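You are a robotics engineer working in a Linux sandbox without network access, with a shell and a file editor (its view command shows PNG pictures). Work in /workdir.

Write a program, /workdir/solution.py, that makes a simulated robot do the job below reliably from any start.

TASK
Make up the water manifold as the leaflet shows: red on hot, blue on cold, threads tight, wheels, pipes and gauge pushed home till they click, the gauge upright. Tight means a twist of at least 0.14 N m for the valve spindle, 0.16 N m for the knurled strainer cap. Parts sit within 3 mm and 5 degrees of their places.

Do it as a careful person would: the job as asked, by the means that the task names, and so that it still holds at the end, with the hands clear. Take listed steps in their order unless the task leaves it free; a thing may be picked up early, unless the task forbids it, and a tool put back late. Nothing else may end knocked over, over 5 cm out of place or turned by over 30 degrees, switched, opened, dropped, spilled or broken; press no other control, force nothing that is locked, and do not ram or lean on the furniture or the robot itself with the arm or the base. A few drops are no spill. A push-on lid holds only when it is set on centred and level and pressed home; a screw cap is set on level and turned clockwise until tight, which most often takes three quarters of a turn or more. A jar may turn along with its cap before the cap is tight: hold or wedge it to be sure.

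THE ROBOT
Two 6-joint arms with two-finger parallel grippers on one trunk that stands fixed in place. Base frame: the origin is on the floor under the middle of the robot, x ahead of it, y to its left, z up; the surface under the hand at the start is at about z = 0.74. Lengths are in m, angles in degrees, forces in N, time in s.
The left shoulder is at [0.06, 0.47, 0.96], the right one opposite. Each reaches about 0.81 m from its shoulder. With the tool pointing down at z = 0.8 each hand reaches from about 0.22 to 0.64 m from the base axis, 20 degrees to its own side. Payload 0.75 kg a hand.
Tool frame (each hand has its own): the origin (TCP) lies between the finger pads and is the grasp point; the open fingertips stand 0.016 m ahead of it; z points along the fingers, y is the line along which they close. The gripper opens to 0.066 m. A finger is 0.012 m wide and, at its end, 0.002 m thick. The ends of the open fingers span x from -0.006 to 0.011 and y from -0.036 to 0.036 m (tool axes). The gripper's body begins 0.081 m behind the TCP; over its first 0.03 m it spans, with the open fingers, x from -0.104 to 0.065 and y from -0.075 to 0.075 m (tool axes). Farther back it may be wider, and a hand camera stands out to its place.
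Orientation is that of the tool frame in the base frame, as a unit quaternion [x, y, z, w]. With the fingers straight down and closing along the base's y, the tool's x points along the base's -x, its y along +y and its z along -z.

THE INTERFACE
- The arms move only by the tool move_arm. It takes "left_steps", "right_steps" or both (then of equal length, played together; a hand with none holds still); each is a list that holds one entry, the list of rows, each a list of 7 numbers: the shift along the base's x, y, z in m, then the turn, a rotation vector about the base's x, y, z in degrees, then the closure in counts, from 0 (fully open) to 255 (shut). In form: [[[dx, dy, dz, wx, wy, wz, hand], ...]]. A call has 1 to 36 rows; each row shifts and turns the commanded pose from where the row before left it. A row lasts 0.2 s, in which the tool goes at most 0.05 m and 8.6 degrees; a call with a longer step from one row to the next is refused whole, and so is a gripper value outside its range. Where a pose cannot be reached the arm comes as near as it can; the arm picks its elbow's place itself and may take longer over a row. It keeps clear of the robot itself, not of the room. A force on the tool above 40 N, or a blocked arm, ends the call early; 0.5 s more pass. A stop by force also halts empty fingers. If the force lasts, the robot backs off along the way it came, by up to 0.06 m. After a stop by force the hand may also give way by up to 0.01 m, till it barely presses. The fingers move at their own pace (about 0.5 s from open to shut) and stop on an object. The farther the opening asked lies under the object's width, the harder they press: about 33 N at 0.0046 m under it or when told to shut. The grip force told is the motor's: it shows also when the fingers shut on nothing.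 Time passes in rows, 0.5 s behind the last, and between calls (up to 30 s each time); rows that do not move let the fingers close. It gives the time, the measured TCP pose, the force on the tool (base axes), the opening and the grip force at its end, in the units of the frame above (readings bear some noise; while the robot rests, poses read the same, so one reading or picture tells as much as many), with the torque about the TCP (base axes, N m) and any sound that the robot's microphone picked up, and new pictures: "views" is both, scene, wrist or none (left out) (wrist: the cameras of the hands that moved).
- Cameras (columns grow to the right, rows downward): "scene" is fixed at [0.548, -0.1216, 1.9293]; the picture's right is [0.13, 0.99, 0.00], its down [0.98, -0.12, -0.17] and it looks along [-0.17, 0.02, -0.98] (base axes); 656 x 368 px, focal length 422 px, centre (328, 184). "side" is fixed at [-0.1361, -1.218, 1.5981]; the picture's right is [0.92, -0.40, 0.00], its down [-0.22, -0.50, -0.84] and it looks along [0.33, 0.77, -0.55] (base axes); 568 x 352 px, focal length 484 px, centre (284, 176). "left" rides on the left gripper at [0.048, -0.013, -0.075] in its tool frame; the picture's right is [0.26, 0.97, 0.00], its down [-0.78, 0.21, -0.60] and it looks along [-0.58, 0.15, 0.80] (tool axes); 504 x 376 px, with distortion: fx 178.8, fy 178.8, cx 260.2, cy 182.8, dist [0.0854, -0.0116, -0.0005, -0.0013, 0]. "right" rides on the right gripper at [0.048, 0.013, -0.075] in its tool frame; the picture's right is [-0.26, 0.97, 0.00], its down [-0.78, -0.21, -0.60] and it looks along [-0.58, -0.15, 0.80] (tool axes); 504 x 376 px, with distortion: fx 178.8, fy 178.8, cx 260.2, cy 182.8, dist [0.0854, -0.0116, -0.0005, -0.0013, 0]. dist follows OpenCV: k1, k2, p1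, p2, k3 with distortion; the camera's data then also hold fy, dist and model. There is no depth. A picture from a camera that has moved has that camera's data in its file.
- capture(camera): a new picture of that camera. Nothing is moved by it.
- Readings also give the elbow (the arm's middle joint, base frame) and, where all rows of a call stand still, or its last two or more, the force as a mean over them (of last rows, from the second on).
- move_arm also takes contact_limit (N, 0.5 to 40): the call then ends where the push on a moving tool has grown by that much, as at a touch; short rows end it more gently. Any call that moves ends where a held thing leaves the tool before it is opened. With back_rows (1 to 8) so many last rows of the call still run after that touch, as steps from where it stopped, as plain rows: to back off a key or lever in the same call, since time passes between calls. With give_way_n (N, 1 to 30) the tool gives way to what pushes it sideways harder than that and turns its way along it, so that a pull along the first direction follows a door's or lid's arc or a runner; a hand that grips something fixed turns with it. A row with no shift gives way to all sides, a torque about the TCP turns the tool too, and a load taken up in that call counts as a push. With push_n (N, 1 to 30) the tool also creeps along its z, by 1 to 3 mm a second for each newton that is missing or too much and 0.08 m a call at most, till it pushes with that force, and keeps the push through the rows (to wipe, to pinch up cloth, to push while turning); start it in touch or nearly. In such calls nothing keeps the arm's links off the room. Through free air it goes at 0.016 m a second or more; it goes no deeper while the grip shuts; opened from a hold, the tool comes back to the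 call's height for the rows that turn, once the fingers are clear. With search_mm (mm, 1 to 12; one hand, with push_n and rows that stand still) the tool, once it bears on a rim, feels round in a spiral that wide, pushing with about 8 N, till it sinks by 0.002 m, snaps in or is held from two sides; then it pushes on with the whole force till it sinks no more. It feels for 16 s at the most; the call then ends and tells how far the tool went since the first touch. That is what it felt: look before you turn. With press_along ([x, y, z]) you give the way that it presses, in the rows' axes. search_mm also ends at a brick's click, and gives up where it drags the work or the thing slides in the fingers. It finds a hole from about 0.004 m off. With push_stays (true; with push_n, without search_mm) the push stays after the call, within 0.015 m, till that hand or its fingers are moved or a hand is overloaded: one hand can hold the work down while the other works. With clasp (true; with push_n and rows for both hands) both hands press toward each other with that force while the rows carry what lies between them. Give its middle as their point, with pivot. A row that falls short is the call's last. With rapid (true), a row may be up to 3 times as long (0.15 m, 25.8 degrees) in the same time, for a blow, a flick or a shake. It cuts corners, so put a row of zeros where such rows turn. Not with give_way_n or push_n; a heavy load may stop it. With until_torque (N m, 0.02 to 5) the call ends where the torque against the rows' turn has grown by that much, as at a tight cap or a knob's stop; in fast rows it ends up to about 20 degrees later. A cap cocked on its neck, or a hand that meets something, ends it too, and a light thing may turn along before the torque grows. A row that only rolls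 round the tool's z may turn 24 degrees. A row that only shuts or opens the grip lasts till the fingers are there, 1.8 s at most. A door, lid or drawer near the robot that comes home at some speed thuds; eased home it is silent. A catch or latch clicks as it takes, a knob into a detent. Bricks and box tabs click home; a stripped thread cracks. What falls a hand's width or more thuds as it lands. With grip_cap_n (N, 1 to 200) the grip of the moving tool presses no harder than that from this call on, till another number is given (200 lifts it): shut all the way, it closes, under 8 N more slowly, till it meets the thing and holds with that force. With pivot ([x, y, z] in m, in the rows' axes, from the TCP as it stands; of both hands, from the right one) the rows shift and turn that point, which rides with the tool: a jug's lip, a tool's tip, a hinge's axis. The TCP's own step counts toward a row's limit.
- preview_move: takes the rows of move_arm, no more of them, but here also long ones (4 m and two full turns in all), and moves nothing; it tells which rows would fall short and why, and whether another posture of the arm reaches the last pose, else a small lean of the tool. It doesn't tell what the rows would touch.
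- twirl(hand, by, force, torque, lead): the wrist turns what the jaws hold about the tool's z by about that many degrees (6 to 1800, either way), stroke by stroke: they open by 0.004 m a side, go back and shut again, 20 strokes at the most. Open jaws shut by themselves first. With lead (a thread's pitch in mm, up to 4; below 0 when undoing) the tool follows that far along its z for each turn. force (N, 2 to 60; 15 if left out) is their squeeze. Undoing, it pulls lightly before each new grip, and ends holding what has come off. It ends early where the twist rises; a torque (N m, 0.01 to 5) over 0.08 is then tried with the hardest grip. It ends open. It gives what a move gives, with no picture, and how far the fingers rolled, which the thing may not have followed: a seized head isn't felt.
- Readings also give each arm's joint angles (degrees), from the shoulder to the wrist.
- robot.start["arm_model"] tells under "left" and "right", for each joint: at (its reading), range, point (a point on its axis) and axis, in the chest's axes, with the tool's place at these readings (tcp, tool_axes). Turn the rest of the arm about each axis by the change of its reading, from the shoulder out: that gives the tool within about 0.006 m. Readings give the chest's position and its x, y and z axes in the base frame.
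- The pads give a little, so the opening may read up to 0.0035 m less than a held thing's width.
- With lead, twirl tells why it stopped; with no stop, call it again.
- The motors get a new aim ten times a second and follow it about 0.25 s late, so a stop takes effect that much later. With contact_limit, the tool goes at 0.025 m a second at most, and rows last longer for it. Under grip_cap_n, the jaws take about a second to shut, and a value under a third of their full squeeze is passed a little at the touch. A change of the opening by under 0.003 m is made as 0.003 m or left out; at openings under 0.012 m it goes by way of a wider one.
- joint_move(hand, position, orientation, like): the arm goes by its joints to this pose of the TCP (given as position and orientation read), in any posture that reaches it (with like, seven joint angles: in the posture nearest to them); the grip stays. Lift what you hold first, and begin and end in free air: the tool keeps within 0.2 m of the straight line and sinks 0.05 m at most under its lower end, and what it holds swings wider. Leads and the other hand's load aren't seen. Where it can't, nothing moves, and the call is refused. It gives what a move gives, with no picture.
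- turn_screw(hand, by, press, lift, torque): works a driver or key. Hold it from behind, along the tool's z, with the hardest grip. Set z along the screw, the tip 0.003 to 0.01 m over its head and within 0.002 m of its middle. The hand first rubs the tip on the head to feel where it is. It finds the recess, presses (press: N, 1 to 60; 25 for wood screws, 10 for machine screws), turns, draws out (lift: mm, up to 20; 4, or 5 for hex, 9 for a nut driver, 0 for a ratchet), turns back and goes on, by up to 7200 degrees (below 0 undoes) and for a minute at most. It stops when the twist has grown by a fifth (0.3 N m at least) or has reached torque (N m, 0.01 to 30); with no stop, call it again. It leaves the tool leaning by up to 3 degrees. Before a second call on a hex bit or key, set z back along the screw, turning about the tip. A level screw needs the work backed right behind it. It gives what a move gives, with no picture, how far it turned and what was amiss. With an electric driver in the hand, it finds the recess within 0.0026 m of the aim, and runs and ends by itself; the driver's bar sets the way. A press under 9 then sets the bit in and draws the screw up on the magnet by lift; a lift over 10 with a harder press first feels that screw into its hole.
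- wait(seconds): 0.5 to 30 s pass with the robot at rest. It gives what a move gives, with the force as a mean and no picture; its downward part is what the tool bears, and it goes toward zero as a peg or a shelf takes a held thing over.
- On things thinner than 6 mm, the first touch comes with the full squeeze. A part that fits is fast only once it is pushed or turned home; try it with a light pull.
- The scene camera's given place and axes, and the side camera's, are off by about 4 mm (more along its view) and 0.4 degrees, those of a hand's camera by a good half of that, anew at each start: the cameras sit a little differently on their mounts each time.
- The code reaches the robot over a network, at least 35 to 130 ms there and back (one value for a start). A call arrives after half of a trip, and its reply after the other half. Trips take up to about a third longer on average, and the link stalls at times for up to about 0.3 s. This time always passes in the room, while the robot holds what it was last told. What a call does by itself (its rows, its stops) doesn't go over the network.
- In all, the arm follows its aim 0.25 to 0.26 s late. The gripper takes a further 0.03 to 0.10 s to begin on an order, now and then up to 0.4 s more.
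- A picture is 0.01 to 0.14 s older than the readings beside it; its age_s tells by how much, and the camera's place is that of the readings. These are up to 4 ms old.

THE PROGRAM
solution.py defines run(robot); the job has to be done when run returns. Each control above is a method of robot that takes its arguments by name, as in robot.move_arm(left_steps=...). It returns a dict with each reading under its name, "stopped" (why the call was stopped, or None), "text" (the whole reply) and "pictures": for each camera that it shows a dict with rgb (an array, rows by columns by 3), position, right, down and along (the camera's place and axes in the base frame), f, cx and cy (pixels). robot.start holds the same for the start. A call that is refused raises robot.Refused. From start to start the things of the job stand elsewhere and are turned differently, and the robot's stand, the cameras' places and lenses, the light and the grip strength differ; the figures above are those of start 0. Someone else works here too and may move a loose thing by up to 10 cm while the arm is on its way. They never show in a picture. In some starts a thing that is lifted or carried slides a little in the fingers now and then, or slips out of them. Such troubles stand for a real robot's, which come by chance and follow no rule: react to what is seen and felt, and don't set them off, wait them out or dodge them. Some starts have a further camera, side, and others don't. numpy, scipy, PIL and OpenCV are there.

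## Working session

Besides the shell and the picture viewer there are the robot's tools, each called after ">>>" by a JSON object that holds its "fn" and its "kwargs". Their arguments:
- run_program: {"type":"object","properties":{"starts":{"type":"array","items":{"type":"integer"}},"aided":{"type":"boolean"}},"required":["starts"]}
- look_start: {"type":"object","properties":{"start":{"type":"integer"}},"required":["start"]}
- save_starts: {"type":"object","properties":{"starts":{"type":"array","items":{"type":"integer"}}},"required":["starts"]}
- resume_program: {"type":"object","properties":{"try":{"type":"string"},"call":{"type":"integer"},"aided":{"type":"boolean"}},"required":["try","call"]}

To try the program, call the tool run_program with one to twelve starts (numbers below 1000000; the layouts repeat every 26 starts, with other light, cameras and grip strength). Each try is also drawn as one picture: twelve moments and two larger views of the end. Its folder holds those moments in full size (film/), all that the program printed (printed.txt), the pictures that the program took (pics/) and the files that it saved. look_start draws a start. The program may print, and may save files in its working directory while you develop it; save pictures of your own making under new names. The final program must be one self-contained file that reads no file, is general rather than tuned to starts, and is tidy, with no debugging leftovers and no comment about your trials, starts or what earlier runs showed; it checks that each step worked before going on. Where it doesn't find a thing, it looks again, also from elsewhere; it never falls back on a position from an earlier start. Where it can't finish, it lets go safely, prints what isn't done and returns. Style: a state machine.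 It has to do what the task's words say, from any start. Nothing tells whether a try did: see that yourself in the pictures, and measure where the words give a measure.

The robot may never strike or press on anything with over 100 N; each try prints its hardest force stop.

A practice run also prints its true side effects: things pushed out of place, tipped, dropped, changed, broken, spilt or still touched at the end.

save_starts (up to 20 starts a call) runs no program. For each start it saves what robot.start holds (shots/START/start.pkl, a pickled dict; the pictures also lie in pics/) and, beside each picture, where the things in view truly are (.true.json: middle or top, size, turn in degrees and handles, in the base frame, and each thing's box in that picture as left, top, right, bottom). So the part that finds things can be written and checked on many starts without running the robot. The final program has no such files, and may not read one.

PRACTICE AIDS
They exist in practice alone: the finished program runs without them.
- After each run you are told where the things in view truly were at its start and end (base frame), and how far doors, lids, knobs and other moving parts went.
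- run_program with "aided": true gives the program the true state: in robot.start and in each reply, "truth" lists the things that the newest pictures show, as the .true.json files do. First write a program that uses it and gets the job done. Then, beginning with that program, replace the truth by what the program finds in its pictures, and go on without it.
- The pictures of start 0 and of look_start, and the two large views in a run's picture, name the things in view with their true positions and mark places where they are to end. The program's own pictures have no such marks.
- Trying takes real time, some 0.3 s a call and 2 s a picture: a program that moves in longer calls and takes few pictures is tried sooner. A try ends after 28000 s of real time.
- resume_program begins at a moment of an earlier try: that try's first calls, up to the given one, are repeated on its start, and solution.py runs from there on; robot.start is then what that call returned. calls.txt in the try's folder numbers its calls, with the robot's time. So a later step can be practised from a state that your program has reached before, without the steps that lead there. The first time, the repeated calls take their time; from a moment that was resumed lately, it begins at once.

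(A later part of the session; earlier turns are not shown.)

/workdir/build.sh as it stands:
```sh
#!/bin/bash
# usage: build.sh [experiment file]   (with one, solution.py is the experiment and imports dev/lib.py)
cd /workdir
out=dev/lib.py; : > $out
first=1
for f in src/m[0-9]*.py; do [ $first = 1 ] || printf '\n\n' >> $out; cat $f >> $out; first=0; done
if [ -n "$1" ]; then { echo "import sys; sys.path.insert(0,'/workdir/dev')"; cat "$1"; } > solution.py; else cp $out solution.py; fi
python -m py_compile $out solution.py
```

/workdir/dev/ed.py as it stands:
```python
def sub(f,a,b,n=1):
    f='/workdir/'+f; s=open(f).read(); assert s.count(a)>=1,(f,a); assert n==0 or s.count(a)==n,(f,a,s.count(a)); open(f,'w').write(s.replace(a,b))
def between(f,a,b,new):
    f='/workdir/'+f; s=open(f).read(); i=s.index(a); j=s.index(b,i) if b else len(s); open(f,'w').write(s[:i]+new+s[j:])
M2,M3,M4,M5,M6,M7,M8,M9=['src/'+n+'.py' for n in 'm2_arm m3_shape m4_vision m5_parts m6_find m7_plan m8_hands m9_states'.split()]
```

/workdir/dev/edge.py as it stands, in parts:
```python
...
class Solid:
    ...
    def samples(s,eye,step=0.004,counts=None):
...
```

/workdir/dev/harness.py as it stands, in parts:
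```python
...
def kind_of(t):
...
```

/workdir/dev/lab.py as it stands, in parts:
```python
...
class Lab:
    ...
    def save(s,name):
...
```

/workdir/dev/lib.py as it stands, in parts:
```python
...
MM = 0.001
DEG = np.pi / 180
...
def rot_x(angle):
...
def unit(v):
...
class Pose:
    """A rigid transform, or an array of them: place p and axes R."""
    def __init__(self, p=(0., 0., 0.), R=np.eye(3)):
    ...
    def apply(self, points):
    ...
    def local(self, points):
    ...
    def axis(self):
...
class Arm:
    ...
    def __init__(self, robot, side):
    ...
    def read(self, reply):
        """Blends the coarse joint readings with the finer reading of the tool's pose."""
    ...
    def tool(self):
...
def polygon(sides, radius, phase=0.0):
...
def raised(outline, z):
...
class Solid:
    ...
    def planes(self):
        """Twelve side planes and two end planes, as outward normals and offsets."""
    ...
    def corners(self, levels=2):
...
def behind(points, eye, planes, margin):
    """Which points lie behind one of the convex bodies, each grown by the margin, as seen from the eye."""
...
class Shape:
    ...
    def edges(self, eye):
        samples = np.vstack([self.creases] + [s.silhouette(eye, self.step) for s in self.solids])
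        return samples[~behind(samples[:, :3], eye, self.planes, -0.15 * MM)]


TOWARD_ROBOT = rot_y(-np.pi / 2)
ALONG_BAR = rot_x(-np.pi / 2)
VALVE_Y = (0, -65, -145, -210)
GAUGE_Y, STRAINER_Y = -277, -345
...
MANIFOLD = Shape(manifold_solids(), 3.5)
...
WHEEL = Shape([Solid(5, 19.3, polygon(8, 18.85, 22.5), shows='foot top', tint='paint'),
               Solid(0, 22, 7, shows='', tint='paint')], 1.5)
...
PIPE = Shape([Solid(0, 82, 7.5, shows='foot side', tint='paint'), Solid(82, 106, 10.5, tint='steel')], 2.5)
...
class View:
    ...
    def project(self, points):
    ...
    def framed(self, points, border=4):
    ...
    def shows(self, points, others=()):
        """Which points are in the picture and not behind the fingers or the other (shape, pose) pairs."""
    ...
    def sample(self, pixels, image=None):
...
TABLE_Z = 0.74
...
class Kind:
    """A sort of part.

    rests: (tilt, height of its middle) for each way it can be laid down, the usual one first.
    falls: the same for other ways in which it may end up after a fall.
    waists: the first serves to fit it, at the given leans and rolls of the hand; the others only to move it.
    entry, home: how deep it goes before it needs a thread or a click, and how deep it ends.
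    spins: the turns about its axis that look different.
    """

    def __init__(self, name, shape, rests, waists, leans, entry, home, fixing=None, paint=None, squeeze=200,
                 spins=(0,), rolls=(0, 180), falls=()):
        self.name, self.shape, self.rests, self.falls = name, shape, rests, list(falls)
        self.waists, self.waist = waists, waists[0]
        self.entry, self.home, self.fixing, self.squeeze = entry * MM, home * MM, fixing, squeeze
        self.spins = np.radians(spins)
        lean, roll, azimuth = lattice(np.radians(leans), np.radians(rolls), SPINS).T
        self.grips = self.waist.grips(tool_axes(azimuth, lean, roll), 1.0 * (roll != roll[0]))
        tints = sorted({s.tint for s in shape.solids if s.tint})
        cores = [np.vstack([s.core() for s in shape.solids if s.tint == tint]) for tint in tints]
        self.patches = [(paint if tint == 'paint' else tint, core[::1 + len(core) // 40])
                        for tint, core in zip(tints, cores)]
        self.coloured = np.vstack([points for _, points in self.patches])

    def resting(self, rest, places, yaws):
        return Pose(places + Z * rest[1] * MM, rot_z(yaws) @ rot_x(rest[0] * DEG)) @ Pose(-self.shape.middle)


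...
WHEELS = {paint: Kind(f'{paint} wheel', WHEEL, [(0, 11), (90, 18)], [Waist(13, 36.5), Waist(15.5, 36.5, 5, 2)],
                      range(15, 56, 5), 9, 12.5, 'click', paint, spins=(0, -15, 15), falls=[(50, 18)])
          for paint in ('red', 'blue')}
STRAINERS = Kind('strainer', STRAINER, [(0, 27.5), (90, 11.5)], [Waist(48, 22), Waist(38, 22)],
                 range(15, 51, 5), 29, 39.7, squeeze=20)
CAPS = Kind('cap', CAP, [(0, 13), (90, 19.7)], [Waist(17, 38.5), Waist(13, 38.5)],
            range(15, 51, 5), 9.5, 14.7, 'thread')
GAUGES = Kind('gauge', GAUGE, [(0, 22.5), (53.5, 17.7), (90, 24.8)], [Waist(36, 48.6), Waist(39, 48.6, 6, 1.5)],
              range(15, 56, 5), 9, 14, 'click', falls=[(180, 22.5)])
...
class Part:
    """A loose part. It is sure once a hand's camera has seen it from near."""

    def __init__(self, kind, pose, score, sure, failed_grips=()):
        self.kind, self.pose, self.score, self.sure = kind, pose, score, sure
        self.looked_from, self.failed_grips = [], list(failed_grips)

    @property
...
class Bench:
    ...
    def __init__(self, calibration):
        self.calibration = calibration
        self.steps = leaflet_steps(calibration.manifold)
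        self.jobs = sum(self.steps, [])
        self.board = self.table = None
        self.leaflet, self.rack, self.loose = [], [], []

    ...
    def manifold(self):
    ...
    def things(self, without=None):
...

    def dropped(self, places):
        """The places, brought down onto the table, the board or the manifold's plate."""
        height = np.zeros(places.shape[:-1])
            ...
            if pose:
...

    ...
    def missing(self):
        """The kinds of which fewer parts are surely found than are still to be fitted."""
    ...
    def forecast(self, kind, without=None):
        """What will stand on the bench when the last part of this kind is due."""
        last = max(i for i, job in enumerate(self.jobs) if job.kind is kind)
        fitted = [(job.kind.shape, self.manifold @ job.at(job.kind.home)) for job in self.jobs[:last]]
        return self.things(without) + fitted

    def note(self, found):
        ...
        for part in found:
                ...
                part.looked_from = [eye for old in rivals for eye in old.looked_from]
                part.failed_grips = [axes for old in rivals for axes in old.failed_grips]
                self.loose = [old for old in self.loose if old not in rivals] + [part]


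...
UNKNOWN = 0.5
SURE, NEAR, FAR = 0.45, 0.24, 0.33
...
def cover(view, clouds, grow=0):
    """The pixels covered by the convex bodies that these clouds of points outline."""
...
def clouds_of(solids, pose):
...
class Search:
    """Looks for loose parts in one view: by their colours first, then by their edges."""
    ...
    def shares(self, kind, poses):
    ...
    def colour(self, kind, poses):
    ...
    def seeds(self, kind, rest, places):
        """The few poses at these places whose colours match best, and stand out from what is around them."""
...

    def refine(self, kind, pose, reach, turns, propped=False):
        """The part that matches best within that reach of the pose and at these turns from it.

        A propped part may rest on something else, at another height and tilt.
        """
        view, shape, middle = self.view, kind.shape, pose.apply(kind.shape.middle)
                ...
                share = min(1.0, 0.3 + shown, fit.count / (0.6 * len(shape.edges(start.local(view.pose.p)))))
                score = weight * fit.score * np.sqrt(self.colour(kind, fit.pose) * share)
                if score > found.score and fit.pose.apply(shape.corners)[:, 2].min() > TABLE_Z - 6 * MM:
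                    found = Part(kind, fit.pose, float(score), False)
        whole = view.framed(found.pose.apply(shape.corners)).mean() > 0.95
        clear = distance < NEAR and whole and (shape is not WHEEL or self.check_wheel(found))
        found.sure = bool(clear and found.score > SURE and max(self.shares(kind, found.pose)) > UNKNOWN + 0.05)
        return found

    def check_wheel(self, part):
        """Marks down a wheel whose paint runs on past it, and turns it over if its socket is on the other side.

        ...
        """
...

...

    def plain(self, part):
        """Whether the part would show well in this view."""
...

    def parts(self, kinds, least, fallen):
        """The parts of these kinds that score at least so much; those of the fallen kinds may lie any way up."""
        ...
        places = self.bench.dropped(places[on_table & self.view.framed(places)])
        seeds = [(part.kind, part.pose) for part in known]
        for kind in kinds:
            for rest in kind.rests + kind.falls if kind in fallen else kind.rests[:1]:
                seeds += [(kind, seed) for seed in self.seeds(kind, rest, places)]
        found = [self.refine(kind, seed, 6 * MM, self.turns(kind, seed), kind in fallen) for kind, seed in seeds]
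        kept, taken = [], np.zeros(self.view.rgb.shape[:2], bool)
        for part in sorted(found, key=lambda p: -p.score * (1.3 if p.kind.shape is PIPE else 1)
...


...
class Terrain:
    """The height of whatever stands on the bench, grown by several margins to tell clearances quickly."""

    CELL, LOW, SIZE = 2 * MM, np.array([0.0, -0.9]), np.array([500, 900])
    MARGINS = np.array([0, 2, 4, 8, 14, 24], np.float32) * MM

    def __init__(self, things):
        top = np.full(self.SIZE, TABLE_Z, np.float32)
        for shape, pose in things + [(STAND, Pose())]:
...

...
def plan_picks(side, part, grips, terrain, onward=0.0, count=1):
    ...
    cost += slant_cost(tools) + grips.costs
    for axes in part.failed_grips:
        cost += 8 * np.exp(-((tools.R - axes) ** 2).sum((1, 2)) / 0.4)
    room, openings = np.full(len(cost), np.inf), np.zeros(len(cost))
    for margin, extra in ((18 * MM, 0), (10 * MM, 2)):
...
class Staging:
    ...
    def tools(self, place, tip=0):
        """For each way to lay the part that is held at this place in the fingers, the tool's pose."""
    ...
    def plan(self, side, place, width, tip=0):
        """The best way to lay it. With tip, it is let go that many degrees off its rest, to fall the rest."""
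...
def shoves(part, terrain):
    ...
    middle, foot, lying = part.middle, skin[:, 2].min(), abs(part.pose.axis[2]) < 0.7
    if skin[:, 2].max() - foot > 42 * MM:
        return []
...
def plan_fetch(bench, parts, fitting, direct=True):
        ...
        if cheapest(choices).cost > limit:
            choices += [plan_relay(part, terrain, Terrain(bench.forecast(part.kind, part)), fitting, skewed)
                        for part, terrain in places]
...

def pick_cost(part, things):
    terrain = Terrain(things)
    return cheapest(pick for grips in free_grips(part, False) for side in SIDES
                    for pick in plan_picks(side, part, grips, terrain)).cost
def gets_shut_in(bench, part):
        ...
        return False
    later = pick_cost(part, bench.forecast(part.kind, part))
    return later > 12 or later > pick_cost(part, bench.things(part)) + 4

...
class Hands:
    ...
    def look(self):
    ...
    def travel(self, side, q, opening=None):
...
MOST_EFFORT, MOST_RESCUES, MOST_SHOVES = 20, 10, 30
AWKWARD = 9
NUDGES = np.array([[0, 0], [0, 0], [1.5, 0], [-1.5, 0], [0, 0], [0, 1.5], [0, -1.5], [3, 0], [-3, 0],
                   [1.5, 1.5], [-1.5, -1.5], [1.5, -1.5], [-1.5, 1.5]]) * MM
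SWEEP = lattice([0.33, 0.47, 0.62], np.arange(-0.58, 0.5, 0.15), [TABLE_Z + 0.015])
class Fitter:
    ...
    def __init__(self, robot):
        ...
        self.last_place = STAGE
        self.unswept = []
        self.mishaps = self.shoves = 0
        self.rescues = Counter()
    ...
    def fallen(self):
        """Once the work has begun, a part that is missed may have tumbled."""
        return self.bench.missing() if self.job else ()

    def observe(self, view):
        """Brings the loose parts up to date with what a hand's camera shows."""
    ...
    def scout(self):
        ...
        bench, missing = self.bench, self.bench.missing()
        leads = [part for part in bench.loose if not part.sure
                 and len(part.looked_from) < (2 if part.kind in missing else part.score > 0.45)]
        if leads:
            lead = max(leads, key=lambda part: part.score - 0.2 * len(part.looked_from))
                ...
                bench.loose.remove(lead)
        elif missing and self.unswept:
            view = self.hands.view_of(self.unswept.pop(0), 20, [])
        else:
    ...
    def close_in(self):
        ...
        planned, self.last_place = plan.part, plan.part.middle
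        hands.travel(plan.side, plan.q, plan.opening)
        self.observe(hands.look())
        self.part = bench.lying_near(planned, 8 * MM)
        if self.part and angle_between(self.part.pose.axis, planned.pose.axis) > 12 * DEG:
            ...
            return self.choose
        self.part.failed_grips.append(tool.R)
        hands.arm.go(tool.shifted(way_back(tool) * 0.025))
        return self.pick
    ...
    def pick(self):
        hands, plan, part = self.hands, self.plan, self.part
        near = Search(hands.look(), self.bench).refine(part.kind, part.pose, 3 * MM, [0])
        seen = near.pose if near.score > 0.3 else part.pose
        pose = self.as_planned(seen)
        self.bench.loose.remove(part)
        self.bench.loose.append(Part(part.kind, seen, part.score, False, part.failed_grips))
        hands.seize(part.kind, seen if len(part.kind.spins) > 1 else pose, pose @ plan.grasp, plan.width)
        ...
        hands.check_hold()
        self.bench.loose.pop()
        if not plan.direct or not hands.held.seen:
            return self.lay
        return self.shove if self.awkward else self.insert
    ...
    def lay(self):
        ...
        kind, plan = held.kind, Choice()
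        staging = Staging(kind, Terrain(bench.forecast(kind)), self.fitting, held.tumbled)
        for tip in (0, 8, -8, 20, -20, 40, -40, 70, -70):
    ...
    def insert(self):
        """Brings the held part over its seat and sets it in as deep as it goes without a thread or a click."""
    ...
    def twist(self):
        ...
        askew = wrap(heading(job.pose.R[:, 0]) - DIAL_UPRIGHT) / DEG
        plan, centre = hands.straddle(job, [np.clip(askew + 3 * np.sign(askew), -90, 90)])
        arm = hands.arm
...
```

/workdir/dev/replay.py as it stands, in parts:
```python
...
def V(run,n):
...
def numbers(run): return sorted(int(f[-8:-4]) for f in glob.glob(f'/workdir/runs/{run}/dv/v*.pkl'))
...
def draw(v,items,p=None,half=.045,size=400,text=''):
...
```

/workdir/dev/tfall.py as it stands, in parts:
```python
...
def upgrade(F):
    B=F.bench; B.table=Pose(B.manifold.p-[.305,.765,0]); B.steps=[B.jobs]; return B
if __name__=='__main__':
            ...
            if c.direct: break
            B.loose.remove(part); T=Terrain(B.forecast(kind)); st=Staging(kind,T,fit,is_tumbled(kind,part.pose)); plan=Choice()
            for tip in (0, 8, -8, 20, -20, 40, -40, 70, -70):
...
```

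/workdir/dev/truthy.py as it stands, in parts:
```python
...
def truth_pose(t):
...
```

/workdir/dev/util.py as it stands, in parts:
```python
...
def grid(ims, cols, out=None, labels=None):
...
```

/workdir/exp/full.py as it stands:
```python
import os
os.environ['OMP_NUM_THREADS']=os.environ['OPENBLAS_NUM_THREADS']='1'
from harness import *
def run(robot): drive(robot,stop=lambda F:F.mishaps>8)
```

```bash
cd /workdir && sed -n '/^\[34 /,/^\[152 /p' runs/032_start32/log.txt | grep parts | cut -c1-150 | awk 'NR<4 || NR%4==0'; echo; sed -n '/^\[482 /,/^\[644 /p' runs/032_start32/log.txt | grep -E "parts|^\[|seize|held|dial" | cut -c1-170 | grep -v -E "insert|screw|let_go" | head -60
```

```text
  parts 36 pi0.68 pi0.68 pi0.67 pi0.66 wh0.83 wh0.82 wh0.79 ca0.79 wh0.78 st0.69 sp0.69 sp0.66 ga0.65 sp0.61 sp0.33? wh0.27? pi0.20? sp0.25? ga0.24?
  parts 38 wh*0.86 wh0.84 pi0.39 pi0.38
  parts 40 wh*0.87 wh*0.85 pi0.27 wh0.32?
  parts 42 wh*0.77 wh0.71
  parts 54 pi*0.69 pi0.64
  parts 64 sp*0.60 sp0.57 sp0.26? sp0.26?
  parts 79 sp0.42 sp0.42 st0.33? st0.29? sp0.28?
  parts 92 wh0.85 sp0.64 pi0.26 st0.28?
  parts 106 ga0.32?
  parts 119 wh0.91 wh0.39
  parts 130 ca*0.71 st*0.67
  parts 141
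  parts 152

[482 t732 real739 cpu101] choose strainer
[482 t732 real740 cpu101] close_in strainer cap
  parts 485 ca*0.76
[486 t736 real744 cpu102] pick strainer cap
  seize 490 open 39.1 [-0.4  0.6  0.5] err [-3.8 -0.4  0.2] tilt 0 yaw -91
  held 492 0.84 101 [ 0.6 -0.8 -0.6] [ 0.1  0.4 -0. ] err [-4.7  0.5  1.1] tilt 0 yaw -91
[498 t746 real754 cpu102] recover strainer cap
[501 t750 real756 cpu102] survey strainer cap
  parts 503 pi0.70 pi0.67 pi0.66 pi0.66 wh0.83 wh0.82 wh0.79 ca0.77 sp0.69 sp0.68 ga0.66F sp0.58 sp0.33? sp0.28? wh0.28? pi0.21? ga0.23?
[503 t752 real762 cpu106] scout strainer cap
  parts 506 ca*0.78
[506 t759 real768 cpu108] scout strainer cap
[506 t759 real768 cpu108] choose strainer cap
[506 t759 real769 cpu108] close_in strainer cap
  parts 509 ca*0.71
[510 t765 real773 cpu109] pick strainer cap
  seize 514 open 39.1 [ 0.4 -0.9 -0.9] err [-3.5 -0.4  0.2] tilt 0 yaw -63
  held 516 0.84 98 [ 0.2  0.7 -0.5] [ 0.1  0.7 -0. ] err [-2.8  0.2  1.1] tilt 0 yaw -63
  held 519 0.88 103 [-0.6 -1.3 -0.2] [ 0.2 -1.8 -0.1] err [0.1 0.7 0.6] tilt 1 yaw 162
  held 521 0.84 107 [ 0.6  0.5 -0.5] [ 0.1  0.3 -0. ] err [-0.1  0.2  1. ] tilt 1 yaw 161
  held 523 0.84 107 [ 0.2  0.1 -0.8] [-0.   0.1  0. ] err [-0.  -0.4  0.9] tilt 0 yaw 162
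  held 531 0.87 105 [ 0.5  0.1 -0.8] [-0.3 -0.2  0.1] err [ 0.1 -0.4  0.6] tilt 0 yaw 162
[600 t909 real908 cpu113] inspect strainer cap
[605 t915 real912 cpu114] choose strainer cap
[605 t915 real914 cpu115] close_in gauge
  parts 608 sp*0.61 ga*0.67
[609 t925 real922 cpu117] pick gauge
  seize 613 open 48.3 [ 2.   0.7 -1.1] err [ 3.5  0.1 -1.6] tilt 180 yaw -37
  held 615 0.69 120 [ 0.2 -0.6 -0.4] [ 2.  -0.3  1.7] err [ 2.9  0.3 -1.6] tilt 179 yaw -38
[615 t930 real927 cpu117] lay gauge
  held 619 0.66 120 [ 0.5 -0.3  0.4] [0.3 0.1 0.2] err [ 1.9 -0.6 -0.6] tilt 89 yaw 167
  parts 619 sp*0.60 sp0.55 sp0.36? pi0.28? ga0.34? sp0.26? ga0.27?
[626 t948 real947 cpu123] scout gauge
  parts 630 sp*0.62 ga*0.71F sp0.26F
[630 t952 real955 cpu127] scout gauge
[630 t952 real955 cpu127] choose gauge
[630 t952 real959 cpu131] close_in gauge
  parts 633 wh0.84 pi0.45 sp0.38 pi0.28? ga0.29?
[633 t966 real970 cpu134] survey gauge
  parts 635 pi0.70 pi0.67 pi0.66 pi0.65 wh0.83 wh0.82 wh0.78 sp0.70 sp0.69 sp0.57 ga0.67F sp0.39? ga0.33? ga0.32? sp0.25? pi0.19?
[635 t971 real978 cpu138] scout gauge
  parts 637 sp0.60 ga*0.65F sp0.53 wh0.32
[637 t978 real988 cpu144] scout gauge
[637 t978 real988 cpu144] choose gauge
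[637 t978 real993 cpu148] close_in gauge
  parts 640 wh*0.80 pi0.49 pi0.30? sp0.37 ga0.28?
[640 t992 real1005 cpu150] survey gauge
  parts 642 pi0.70 pi0.67 pi0.67 pi0.66 wh0.83 wh0.82 wh0.79 sp0.70 sp0.68 ga0.68F sp0.58 sp0.38? sp0.29? ga0.34? ga0.33? pi0.20?
[642 t997 real1015 cpu155] scout gauge
  parts 644 sp0.58 ga*0.67F
[644 t1005 real1026 cpu160] scout gauge
```

```bash
cd /workdir/dev && cat > /tmp/t.py <<'E'
from replay import *
run='032_start32'; last=None
for n in numbers(run):
    v=V(run,n)
    for t in v.truth:
        if 'gauge' in t['name']:
            k=(tuple(np.round(t['centre'],3)),t['tilt'],t['yaw'])
            if k!=last: print(n,v.state,k)
            last=k
E
PYTHONPATH=. OMP_NUM_THREADS=1 python /tmp/t.py | head -20; sed -n '/^\[34 /,/^\[152 /p' ../runs/032_start32/log.txt | grep parts | cut -c1-110 | awk 'NR>3 && NR<24'
```

```text
  parts 42 wh*0.77 wh0.71
  parts 45 st*0.76 ca*0.73 sp0.26F
  parts 49 sp*0.55 sp*0.53
  parts 52 pi*0.75 pi*0.74 wh*0.93 pi0.38 pi0.38
  parts 54 pi*0.69 pi0.64
  parts 56 pi*0.77 wh*0.95 pi0.45
  parts 58 sp*0.62 st0.31? st0.27?
  parts 61 sp*0.64 ca*0.46 st0.28
  parts 64 sp*0.60 sp0.57 sp0.26? sp0.26?
  parts 67 sp*0.51 st0.35 st0.29?
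  parts 71 sp*0.70 sp0.37? st0.27?
  parts 75 wh0.53 sp*0.51 sp0.36 st0.26?
  parts 79 sp0.42 sp0.42 st0.33? st0.29? sp0.28?
  parts 83 wh0.84 wh0.39? pi0.28 pi0.28
  parts 86 pi*0.70 wh*0.87 pi0.62
  parts 89 sp*0.78 sp*0.66 sp0.29?
  parts 92 wh0.85 sp0.64 pi0.26 st0.28?
  parts 95 sp*0.67 sp0.65
  parts 98 sp0.61 sp0.59
  parts 102 sp0.38Traceback (most recent call last):
  File "/tmp/t.py", line 1, in <module>
    from replay import *
  File "/workdir/dev/replay.py", line 1, in <module>
    from harness import *
  File "/workdir/dev/harness.py", line 3, in <module>
    import lib
  File "/workdir/dev/lib.py", line 5, in <module>
    import cv2
ModuleNotFoundError: No module named 'cv2'
```

```bash
cd /workdir/dev && cp /tmp/t.py t.py && OMP_NUM_THREADS=1 python t.py | head -20; echo $PYTHONPATH
```

```text
3 set_up ((np.float64(0.33), np.float64(-0.185), np.float64(0.763)), 0, 20.0)
58 scout ((np.float64(0.343), np.float64(-0.104), np.float64(0.763)), 180, -37.0)
615 pick ((np.float64(0.344), np.float64(-0.103), np.float64(0.801)), 179, -38.0)
619 lay ((np.float64(0.346), np.float64(0.026), np.float64(0.825)), 89, 167.0)
630 scout ((np.float64(0.333), np.float64(0.001), np.float64(0.764)), 90, 167.0)
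```

```bash
cd /workdir/dev && cat truthy.py | head -40; cat > t.py <<'E'
from replay import *
ims=[]
for run,ns,kind in (('032_start32',(630,633,637),GAUGES),('032_start27',(427,430,433),CAPS),('032_start27',(569,572,575,578,580,583),GAUGES)):
    N=numbers(run)
    for n in ns:
        n=min(N,key=lambda k:abs(k-n)); v=V(run,n)
        ts=[t for t in v.truth if kind_of(t) is kind]
        if not ts: continue
        t=ts[0]; found=Search(v,v.bench).parts([kind],.2,[kind])
        ims.append(draw(v,[(kind.shape,p.pose) for p in found[:1]] or [(kind.shape,truth_pose(t))],p=np.array(t['centre']),half=.06,size=330,text='%s %d %s'%(run[-2:],n,['%.2f'%p.score for p in found])))
cv2.imwrite('/workdir/v/a.png',grid(ims,4)[...,::-1])
E
OMP_NUM_THREADS=1 python t.py
```

```text
from lib import *
def truth_pose(t):
    c=np.array(t['centre']); y=t['yaw']*DEG; h=t['size'][2]
    R=rot_z(y)@rot_x(t['tilt']*DEG)
    return Pose(c-R[:,2]*h/2,R)
SH={'spindle':SPINDLE,'wheel':WHEEL,'mesh':STRAINER,'cap':CAP,'gauge':GAUGE,'pipe':PIPE}
def shape_of(t): return next((s for k,s in SH.items() if k in t['name']),None)Traceback (most recent call last):
  File "/workdir/dev/t.py", line 11, in <module>
    cv2.imwrite('/workdir/v/a.png',grid(ims,4)[...,::-1])
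                                   ~~~~~~~~~~~^^^^^^^^^^
TypeError: 'Image' object is not subscriptable
```

View /workdir/v/a.png

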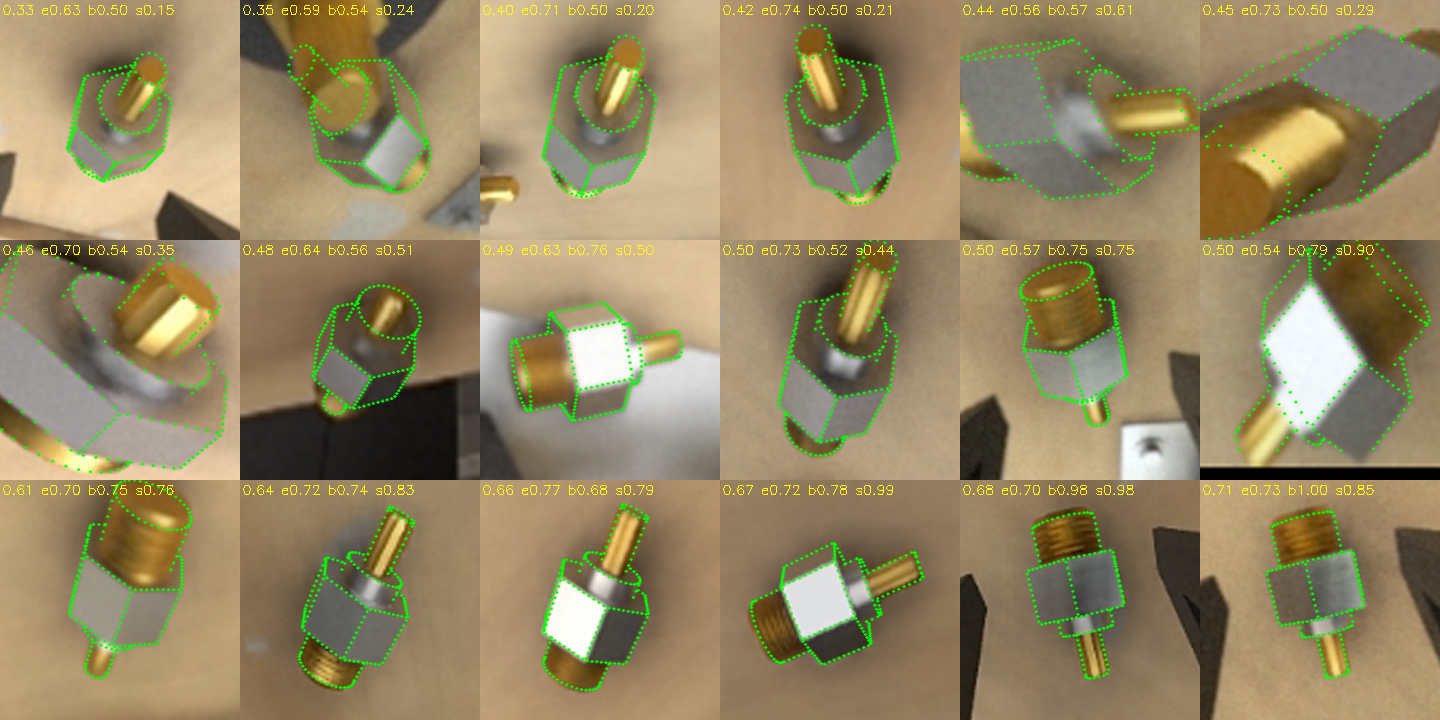

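```bash
cd /workdir/dev && sed -i "s#cv2.imwrite('/workdir/v/a.png',grid(ims,4)\[...,::-1\])#grid(ims,4).save('/workdir/v/a.png')#" t.py && OMP_NUM_THREADS=1 python t.py
```

```text
(no output)
```

View /workdir/v/a.png

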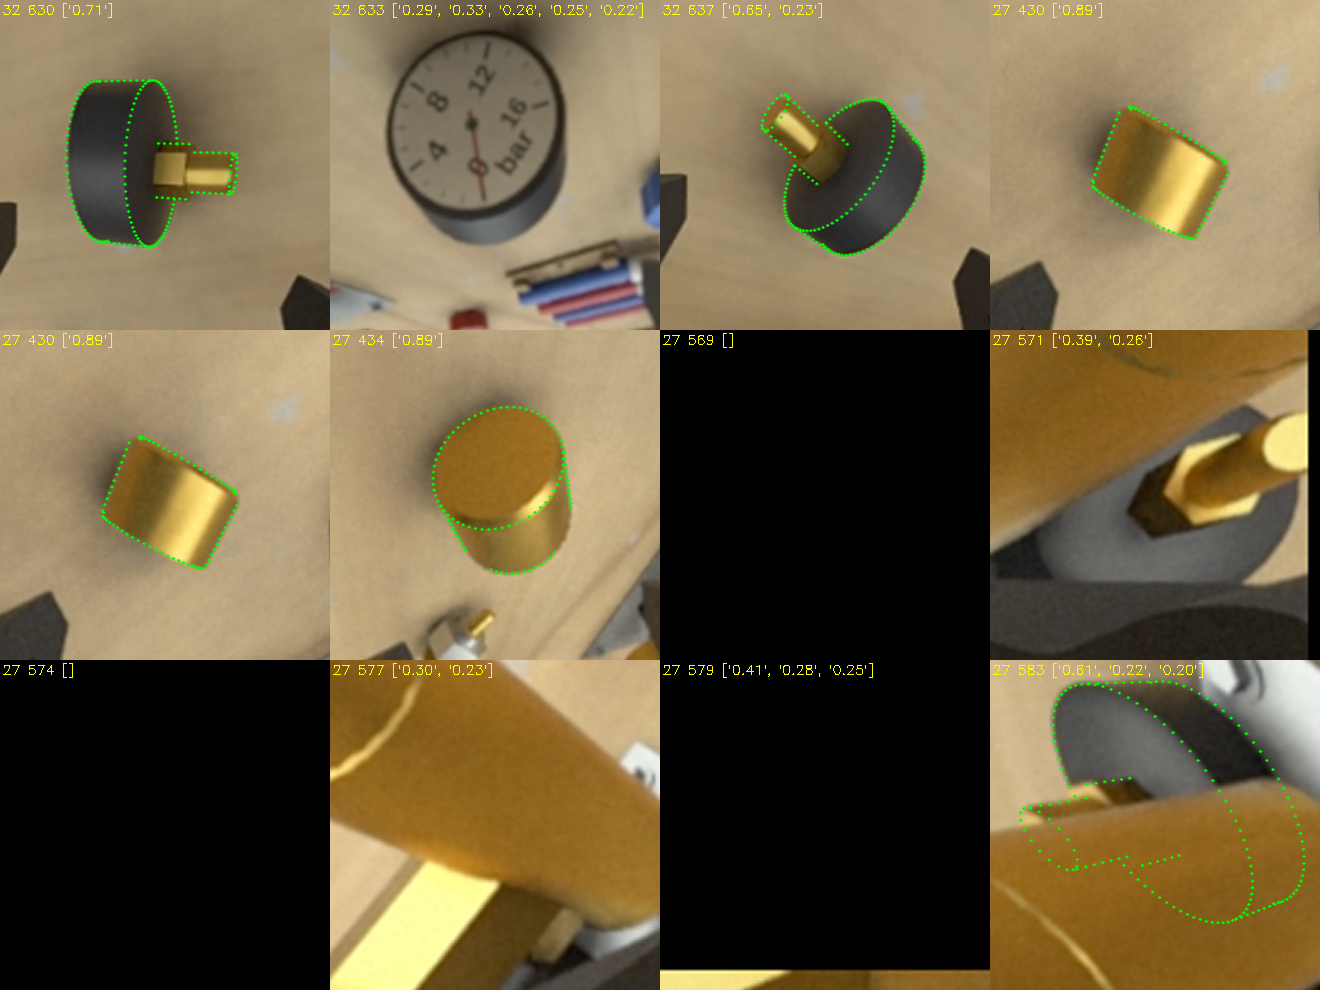

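```bash
cd /workdir && for r in runs/02[4-9]_* runs/03[01]_*; do [ -f $r/log.txt ] && python dev/lg.py $(basename $r) 2>/dev/null | grep -E "slipped|left the tool|thud" | grep -v ">>drop" | sed -E 's/.*(\[[0-9]+ pick\].*)/\1/' | cut -c1-230 | sed "s#^#$(basename $r) #"; done; ls -d runs/02[4-9]_* runs/03[01]_* | wc -l
```

```text
026_start3 [581 pick] h.74 [594 insert] !595 joint_move stopped (left hand): the held thing left the tool; the commanded pose is now the measured one stopped (left hand): the held thing l >>insert: the left arm stopped (left hand): the held 
029_start0 [1229 pick] h.68 [1235 insert] !1236 joint_move stopped (right hand): the held thing left the tool; the commanded pose is now the measured one stopped (right hand): the held thin >>insert: the right arm stopped (right hand): the h
029_start10 [1523 pick] h.76 [1529 insert] !1531 joint_move stopped (right hand): the held thing left the tool; the commanded pose is now the measured one stopped (right hand): the held thin >>insert: the right arm stopped (right hand): the h
029_start16 [828 pick] !833 move_arm stopped in row 4 (right hand): the held thing left the tool; the commanded pose is now the measured one stopped in row 4 (right hand) >>pick: the right arm stopped in row 4 (right hand): the held thing lef
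029_start25 [433 pick] h.75 [441 insert] h.75 h.74 h.79[0.7 0.3 3.7] sink7.1(F2/7) h.77[0.3 0.2 -6.7] [452 let_go] [455 screw] left 2.9 (25, 60)---------------- !544 move_arm stopped in row 4 (left hand): the held thing left the tool; the com
23
```

```bash
cd /workdir/dev && cat > t.py <<'E'
from replay import *
ims=[]
run='032_start27'
for n in numbers(run):
    if not 390<n<460: continue
    v=V(run,n); ts=[t for t in v.truth if kind_of(t) is CAPS]
    if ts and v.tool and v.framed(np.array(ts[0]['centre'])):
        ims.append(draw(v,[],p=np.array(ts[0]['centre']),half=.04,size=260,text='%d %s %d'%(n,v.state,ts[0]['tilt'])))
grid(ims,5).save('/workdir/v/a.png')
E
OMP_NUM_THREADS=1 python t.py
```

```text
(no output)
```

View /workdir/v/a.png

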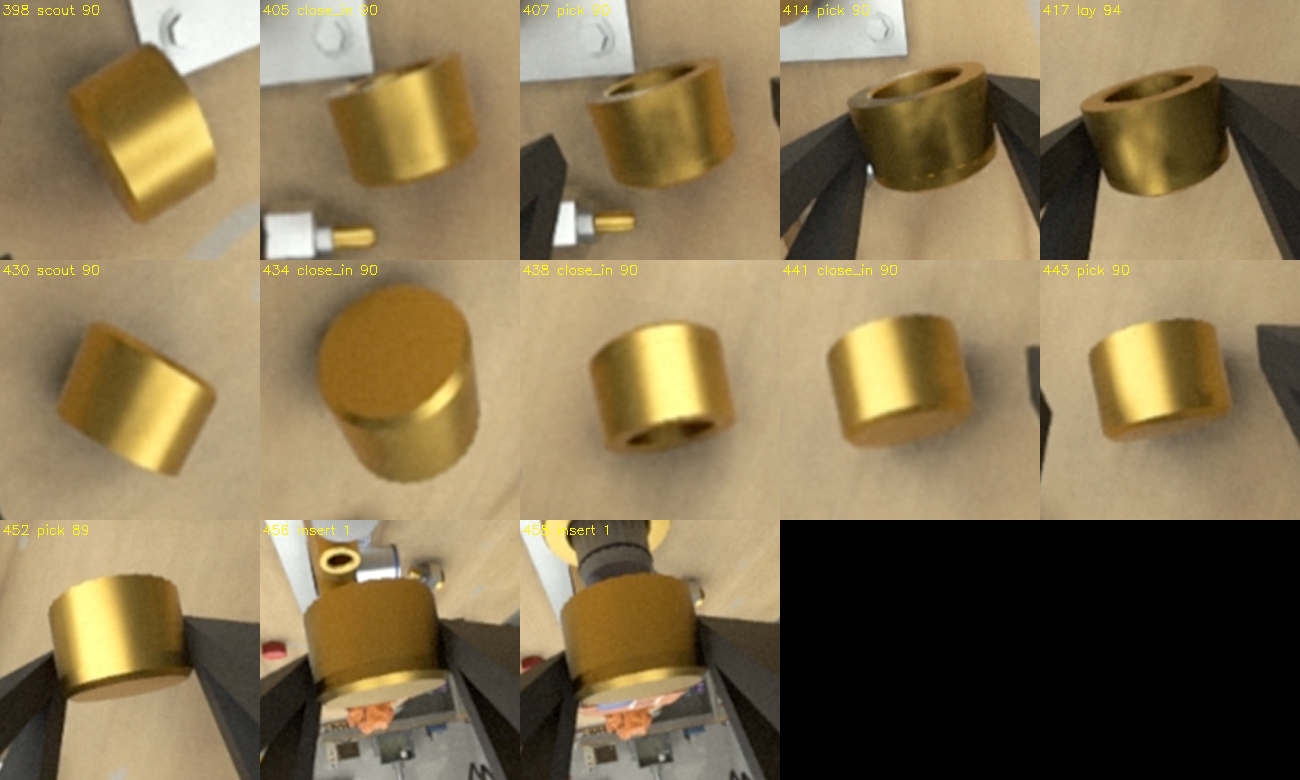

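```bash
cd /workdir && cat > /tmp/p.py <<'E'
import sys; sys.path.insert(0,'/workdir/dev')
from ed import *
# shapes: depth inside
sub(M3,'''        return samples[~behind(samples[:, :3], eye, self.planes, -0.15 * MM)]
''','''        return samples[~behind(samples[:, :3], eye, self.planes, -0.15 * MM)]

    def depth(self, points):
        """How deep inside it the deepest of the points lies."""
        return (self.planes[..., 3:] - self.planes[..., :3] @ points.T).min(1).max()
''')
# kinds: sockets
sub(M5,'''    spins: the turns about its axis that look different.
    """
''','''    spins: the turns about its axis that look different.
    socket: a radius within the hole at its lower end and one on the rim, where its outline is alike at both ends.
    """
''')
sub(M5,"spins=(0,), rolls=(0, 180), falls=()):","spins=(0,), rolls=(0, 180), falls=(), socket=None):")
sub(M5,"self.spins = np.radians(spins)\n","self.spins, self.socket = np.radians(spins), socket\n")
sub(M5,"""range(15, 56, 5), 9, 12.5, 'click', paint, spins=(0, -15, 15), falls=[(50, 18)])""","""range(15, 56, 5), 9, 12.5, 'click', paint, spins=(0, -15, 15), falls=[(50, 18)], socket=(2, 9))""")
sub(M5,"""range(15, 51, 5), 9.5, 14.7, 'thread')""","""range(15, 51, 5), 9.5, 14.7, 'thread', socket=(9, 16))""")
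sub(M5,'''    def __init__(self, kind, pose, score, sure, failed_grips=()):
        self.kind, self.pose, self.score, self.sure = kind, pose, score, sure
        self.looked_from, self.failed_grips = [], list(failed_grips)
''','''    def __init__(self, kind, pose, score, sure):
        self.kind, self.pose, self.score, self.sure = kind, pose, score, sure
        self.looked_from = []
''')
sub(M5,"self.leaflet, self.rack, self.loose = [], [], []","self.leaflet, self.rack, self.loose, self.failed_grips = [], [], [], []")
sub(M5,"                part.failed_grips = [axes for old in rivals for axes in old.failed_grips]\n","")
sub(M5,'''    def dropped(self, places):''','''    def terrain(self, without=None):
        return Terrain(self.things(without), self.failed_grips)

    def dropped(self, places):''')
sub(M7,'''    """The height of whatever stands on the bench, grown by several margins to tell clearances quickly."""
''','''    """The height of whatever stands on the bench, grown by several margins to tell clearances quickly.

    shunned: tool poses at which a grip has failed.
    """
''')
sub(M7,'''    def __init__(self, things):
        top =''','''    def __init__(self, things, shunned=()):
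        self.shunned = shunned
        top =''')
sub(M7,'''    for axes in part.failed_grips:
        cost += 8 * np.exp(-((tools.R - axes) ** 2).sum((1, 2)) / 0.4)
''','''    for tool in terrain.shunned:
        cost += 8 * np.exp(-((tools.R - tool.R) ** 2).sum((1, 2)) / 0.4 - ((tools.p - tool.p) ** 2).sum(1) / 0.04 ** 2)
''')
import re
for f in (M7,M8,M9):
    s=open('/workdir/'+f).read()
    s=re.sub(r'Terrain\(((?:self\.)?bench)\.things\(([\w.]*)\)\)',r'\1.terrain(\2)',s)
    open('/workdir/'+f,'w').write(s)
sub(M7,'''def pick_cost(part, things):
    terrain = Terrain(things)
''','''def pick_cost(part, terrain):
''')
sub(M7,'''    later = pick_cost(part, bench.forecast(part.kind, part))
    return later > 12 or later > pick_cost(part, bench.things(part)) + 4''','''    later = pick_cost(part, bench.forecast(part.kind, part))
    return later > 12 or later > pick_cost(part, bench.terrain(part)) + 4''')
sub(M9,"pick_cost(part, bench.things(part))","pick_cost(part, bench.terrain(part))",2)
sub(M5,"        return self.things(without) + fitted","        return Terrain(self.things(without) + fitted)")
sub(M5,'"""What will stand on the bench when','"""The terrain as it will be when')
sub(M7,"Terrain(bench.forecast(part.kind, part))","bench.forecast(part.kind, part)")
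sub(M9,"Terrain(bench.forecast(kind))","bench.forecast(kind)")
sub('dev/tfall.py',"Terrain(B.forecast(kind))","B.forecast(kind)")
sub('dev/tfall.py',"B.steps=[B.jobs]; return B","B.steps=[B.jobs]; B.failed_grips=[]; return B")
sub(M7,'''    if skin[:, 2].max() - foot > 42 * MM:''','''    if part.pose.axis[2] > 0.9 and skin[:, 2].max() - foot > 42 * MM:''')
# search
sub(M6,'''    def refine(self, kind, pose, reach, turns, propped=False):
        """The part that matches best within that reach of the pose and at these turns from it.

        A propped part may rest on something else, at another height and tilt.
        """''','''    def refine(self, kind, pose, reach, turns, propped=False, known=False):
        """The part that matches best within that reach of the pose and at these turns from it.

        A propped part may rest on something else, at another height and tilt. A known part is told by its edges,
        even where its colours are in the shade.
        """''')
sub(M6,'''                score = weight * fit.score * np.sqrt(self.colour(kind, fit.pose) * share)
                if score > found.score and fit.pose.apply(shape.corners)[:, 2].min() > TABLE_Z - 6 * MM:
                    found = Part(kind, fit.pose, float(score), False)
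        whole = view.framed(found.pose.apply(shape.corners)).mean() > 0.95
        clear = distance < NEAR and whole and (shape is not WHEEL or self.check_wheel(found))
        found.sure = bool(clear and found.score > SURE and max(self.shares(kind, found.pose)) > UNKNOWN + 0.05)
        return found
''','''                colour = max(self.colour(kind, fit.pose), UNKNOWN * (known and fit.score > 0.55))
                score = weight * fit.score * np.sqrt(colour * share)
                if score > found.score and self.possible(fit.pose.apply(shape.corners)):
                    found = Part(kind, fit.pose, float(score), False)
        clear = distance < NEAR and view.framed(found.pose.apply(shape.corners)).mean() > 0.95
        if clear and shape is WHEEL:
            found.score *= 1 - 2.5 * self.spill(found)
        clear = clear and (not kind.socket or self.check_ends(found))
        found.sure = bool(clear and found.score > SURE and max(self.shares(kind, found.pose)) > UNKNOWN + 0.05)
        return found

    def possible(self, corners):
        return corners[:, 2].min() > TABLE_Z - 6 * MM and MANIFOLD.depth(self.bench.manifold.local(corners)) < 5 * MM
''')
between(M6,'    def check_wheel','    def plain(','''    def spill(self, part):
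        """The share of the part's surroundings that has its colour too."""
        clouds = clouds_of(part.kind.shape.solids, part.pose)
        around = cover(self.view, clouds, 5) & ~cover(self.view, clouds, 2)
        return float((self.tints[part.kind.patches[0][0]][around] > UNKNOWN).sum() / (around.sum() + 1))

    def check_ends(self, part):
        """Turns the part over if its socket is at the other end; gives whether it shows which end that is."""
        view, pose, middle = self.view, part.pose, part.kind.shape.middle
        facing = unit(pose.local(view.pose.p) - middle)[2]
        face = middle * (1 + np.sign(facing))
        hole, rim = (pose.apply(face + raised(polygon(12, r * MM), 0)) for r in part.kind.socket)
        if abs(facing) < 0.25 or not view.shows(hole, self.others).all():
            return False
        hole, rim = (view.sample(view.project(points)[None])[0].sum(1) for points in (hole, rim))
        if (hole.min() < 0.6 * np.median(rim)) != (facing < 0):
            part.pose = pose @ Pose(2 * middle, rot_x(np.pi))
        return True

    def turns(self, kind, pose):
        if abs(pose.axis[2]) > 0.7:
            return kind.spins / DEG
        if kind.shape is PIPE:
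            return [-5, 0, 5, 175, 180, 185]
        return range(-60, 61, 20) if kind is STRAINERS else range(0, 360, 20 if self.view.tool else 30)

''')
sub(M6,'''        seeds = [(part.kind, part.pose) for part in known]
''','''        seeds = [(part.kind, part.pose, part.sure) for part in known]
''')
sub(M6,'''                seeds += [(kind, seed) for seed in self.seeds(kind, rest, places)]
        found = [self.refine(kind, seed, 6 * MM, self.turns(kind, seed), kind in fallen) for kind, seed in seeds]
''','''                seeds += [(kind, seed, False) for seed in self.seeds(kind, rest, places)]
        found = [self.refine(kind, seed, 6 * MM, self.turns(kind, seed), kind in fallen, sure)
                 for kind, seed, sure in seeds]
''')
# states
sub(M9,'''        self.unswept = []
''','''        self.unswept, self.wary = [], False
''')
sub(M9,'''        """Once the work has begun, a part that is missed may have tumbled."""
        return self.bench.missing() if self.job else ()''','''        """A part that is not found in its usual rest may have tumbled."""
        return self.bench.missing() if self.wary else ()''')
sub(M9,'''        leads = [part for part in bench.loose if not part.sure
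                 and len(part.looked_from) < (2 if part.kind in missing else part.score > 0.45)]
''','''        leads = [part for part in bench.loose if not part.sure
                 and len(part.looked_from) < (part.score > SURE) + 2 * (part.kind in missing)]
''')
sub(M9,'''        elif missing and self.unswept:
''','''        elif not self.wary:
            self.wary = True
            return self.survey if missing else self.scout
        elif missing and self.unswept:
''')
sub(M9,'''        hands.travel(plan.side, plan.q, plan.opening)
        self.observe(hands.look())
''','''        bench.failed_grips.append(planned.pose @ plan.grasp)
        hands.travel(plan.side, plan.q, plan.opening)
        self.observe(hands.look())
''')
sub(M9,'''        self.part.failed_grips.append(tool.R)
''','')
sub(M9,'''        near = Search(hands.look(), self.bench).refine(part.kind, part.pose, 3 * MM, [0])
''','''        near = Search(hands.look(), self.bench).refine(part.kind, part.pose, 3 * MM, [0], known=True)
''')
sub(M9,"Part(part.kind, seen, part.score, False, part.failed_grips)","Part(part.kind, seen, part.score, False)")
sub(M9,'''        self.bench.loose.pop()
''','''        self.bench.loose.pop()
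        self.bench.failed_grips.pop()
''')
sub(M9,"[np.clip(askew + 3 * np.sign(askew), -90, 90)]","[np.clip(askew / TWIST_YIELD, -90, 90)]")
sub(M9,"AWKWARD = 9\n","AWKWARD = 9\nTWIST_YIELD = 0.6\n")
E
python /tmp/p.py && ./build.sh exp/full.py && grep -n "Terrain(" src/*.py && cd dev && cat coll.py tdet2.py
```

```text
src/m5_parts.py:148:        return Terrain(self.things(without), self.failed_grips)
src/m5_parts.py:181:        return Terrain(self.things(without) + fitted)
"""index of all recorded views"""
from replay import *
import os
def index():
    f='/workdir/dev/index.pkl'; I=pickle.load(open(f,'rb')) if os.path.exists(f) else {}
    for d in sorted(glob.glob('/workdir/runs/0[2-9]*/dv')):
        run=d.split('/')[-2]
        if run<'026' or run in I: continue
        rows=[]
        for n in numbers(run):
            v=V(run,n)
            if hasattr(v,'bench'): rows.append(dict(run=run,n=n,state=v.state,eye=v.pose.p,hand=v.tool is not None,held=v.held and v.held[0].name,truth=[t for t in v.truth if kind_of(t)],M=v.bench.manifold.p))
        I[run]=rows; pickle.dump(I,open(f,'wb'))
    return [r for rows in I.values() for r in rows]
def shift(run,M):
    """calibrated frame minus true frame"""
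    P=[t['centre'] for t in __import__('recs').truth(int(run.split('start')[1])%26) if 'pipe' in t['name']]
    return M-[P[0][0]+0.1775+.0035,min(p[1] for p in P)-0.0815,0.74]
if __name__=='__main__':
    R=index(); print(len(R),Counter(r['run'] for r in R if r['truth']))
"""detector on recorded views: tdet2.py hand|over [step] [upset]"""
from coll import *
import sys
mode=sys.argv[1]; step=int(sys.argv[2]); upset=len(sys.argv)>3 and sys.argv[3]=='1'
only=sys.argv[4].split(',') if len(sys.argv)>4 else None
R=[r for r in index() if r['truth'] and not r['held'] and r['hand']==(mode=='hand') and r['state'] in('scout','close_in','data','survey','shove')]
R=[r for k,r in enumerate(R) if k%step==0 or r['state']=='data' and upset and k%2==0]
res=[]; t0=time.time(); corners={}
def corner(run):
    if run not in corners:
        r=next(r for r in index() if r['run']==run and not r['hand']); v=V(run,r['n']); corners[run]=find_table(v,v.bench.manifold)
    return corners[run]
for r in R:
    v=V(r['run'],r['n']); B=v.bench; B.loose=[]; d=shift(r['run'],r['M'])
    if hasattr(lib,'find_table'): B.table=corner(r['run'])
    kinds=[k for k in KINDS if k in B.wanted() and (not only or k.name.split()[-1] in only)]
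    s=Search(v,B); found=s.parts(kinds,.15 if mode=='over' else .25,kinds if upset else [])
    left=[t for t in r['truth'] if kind_of(t) in kinds]; fitted=[B.manifold@j.pose for j in B.jobs if j.pose]
    for p in found:
        m=[t for t in left if kind_of(t) is p.kind and norm((p.middle-t['centre']-d)[:2])<(.015 if mode=='hand' else .025)]
        if m:
            t=m[0]; left.remove(t); a=angle_between(p.pose.axis,truth_pose(t).axis)/DEG
            tilt=angle_between(p.pose.axis,Z)/DEG
            bad=abs(tilt-t['tilt'])>15 or (abs(t['tilt']-90)<5 and t['tilt']==p.kind.rests[0][0] and a>20)
            res.append(('wrong' if bad else 'hit',p.kind.name.split()[-1],abs(t['tilt']-p.kind.rests[0][0])>15,p.score,p.sure,r['run'],r['n'],p.middle-t['centre']-d,norm(p.middle-v.pose.p)))
        else: res.append(('false',p.kind.name.split()[-1],is_tumbled(p.kind,p.pose),p.score,p.sure,r['run'],r['n'],p.middle,norm(p.middle-v.pose.p)))
    for t in left:
        k=kind_of(t); c=np.array(t['centre'])+d; pose=truth_pose(t).shifted(d)
        if any(norm(c-f.apply(k.shape.middle))<.012 for f in fitted): continue
        if (s.plain(Part(k,pose,1,True)) if mode=='hand' else v.framed(c[None])[0]): res.append(('miss',k.name.split()[-1],abs(t['tilt']-k.rests[0][0])>15,0,False,r['run'],r['n'],c,norm(c-v.pose.p)))
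pickle.dump(res,open(f'/tmp/det_{mode}_{int(upset)}.pkl','wb'))
print(len(R),'views %.2f s each'%((time.time()-t0)/len(R)))
for name in 'spindle wheel strainer cap gauge pipe'.split():
    for tum in (False,True):
        g=lambda w,near=False:[x for x in res if x[:3]==(w,name,tum) and (not near or mode=='over' or x[8]<NEAR)]
        h=[x[3] for x in g('hit',True)]; f=sorted((x[3] for x in g('false')),reverse=True)
        if h or f or g('miss') or g('wrong'): print('%-8s%s hit %3d (sure %3d) q5/25/50 %s | miss %d wrong %d (sure %d) | false %d sure %d top %s'%(name,'T' if tum else ' ',len(h),sum(x[4] for x in g('hit')),np.round(np.percentile(h or [0],[5,25,50]),2).tolist(),len(g('miss')),len(g('wrong')),sum(x[4] for x in g('wrong')),len(f),sum(x[4] for x in g('false')),np.round(f[:4],2).tolist()))
```

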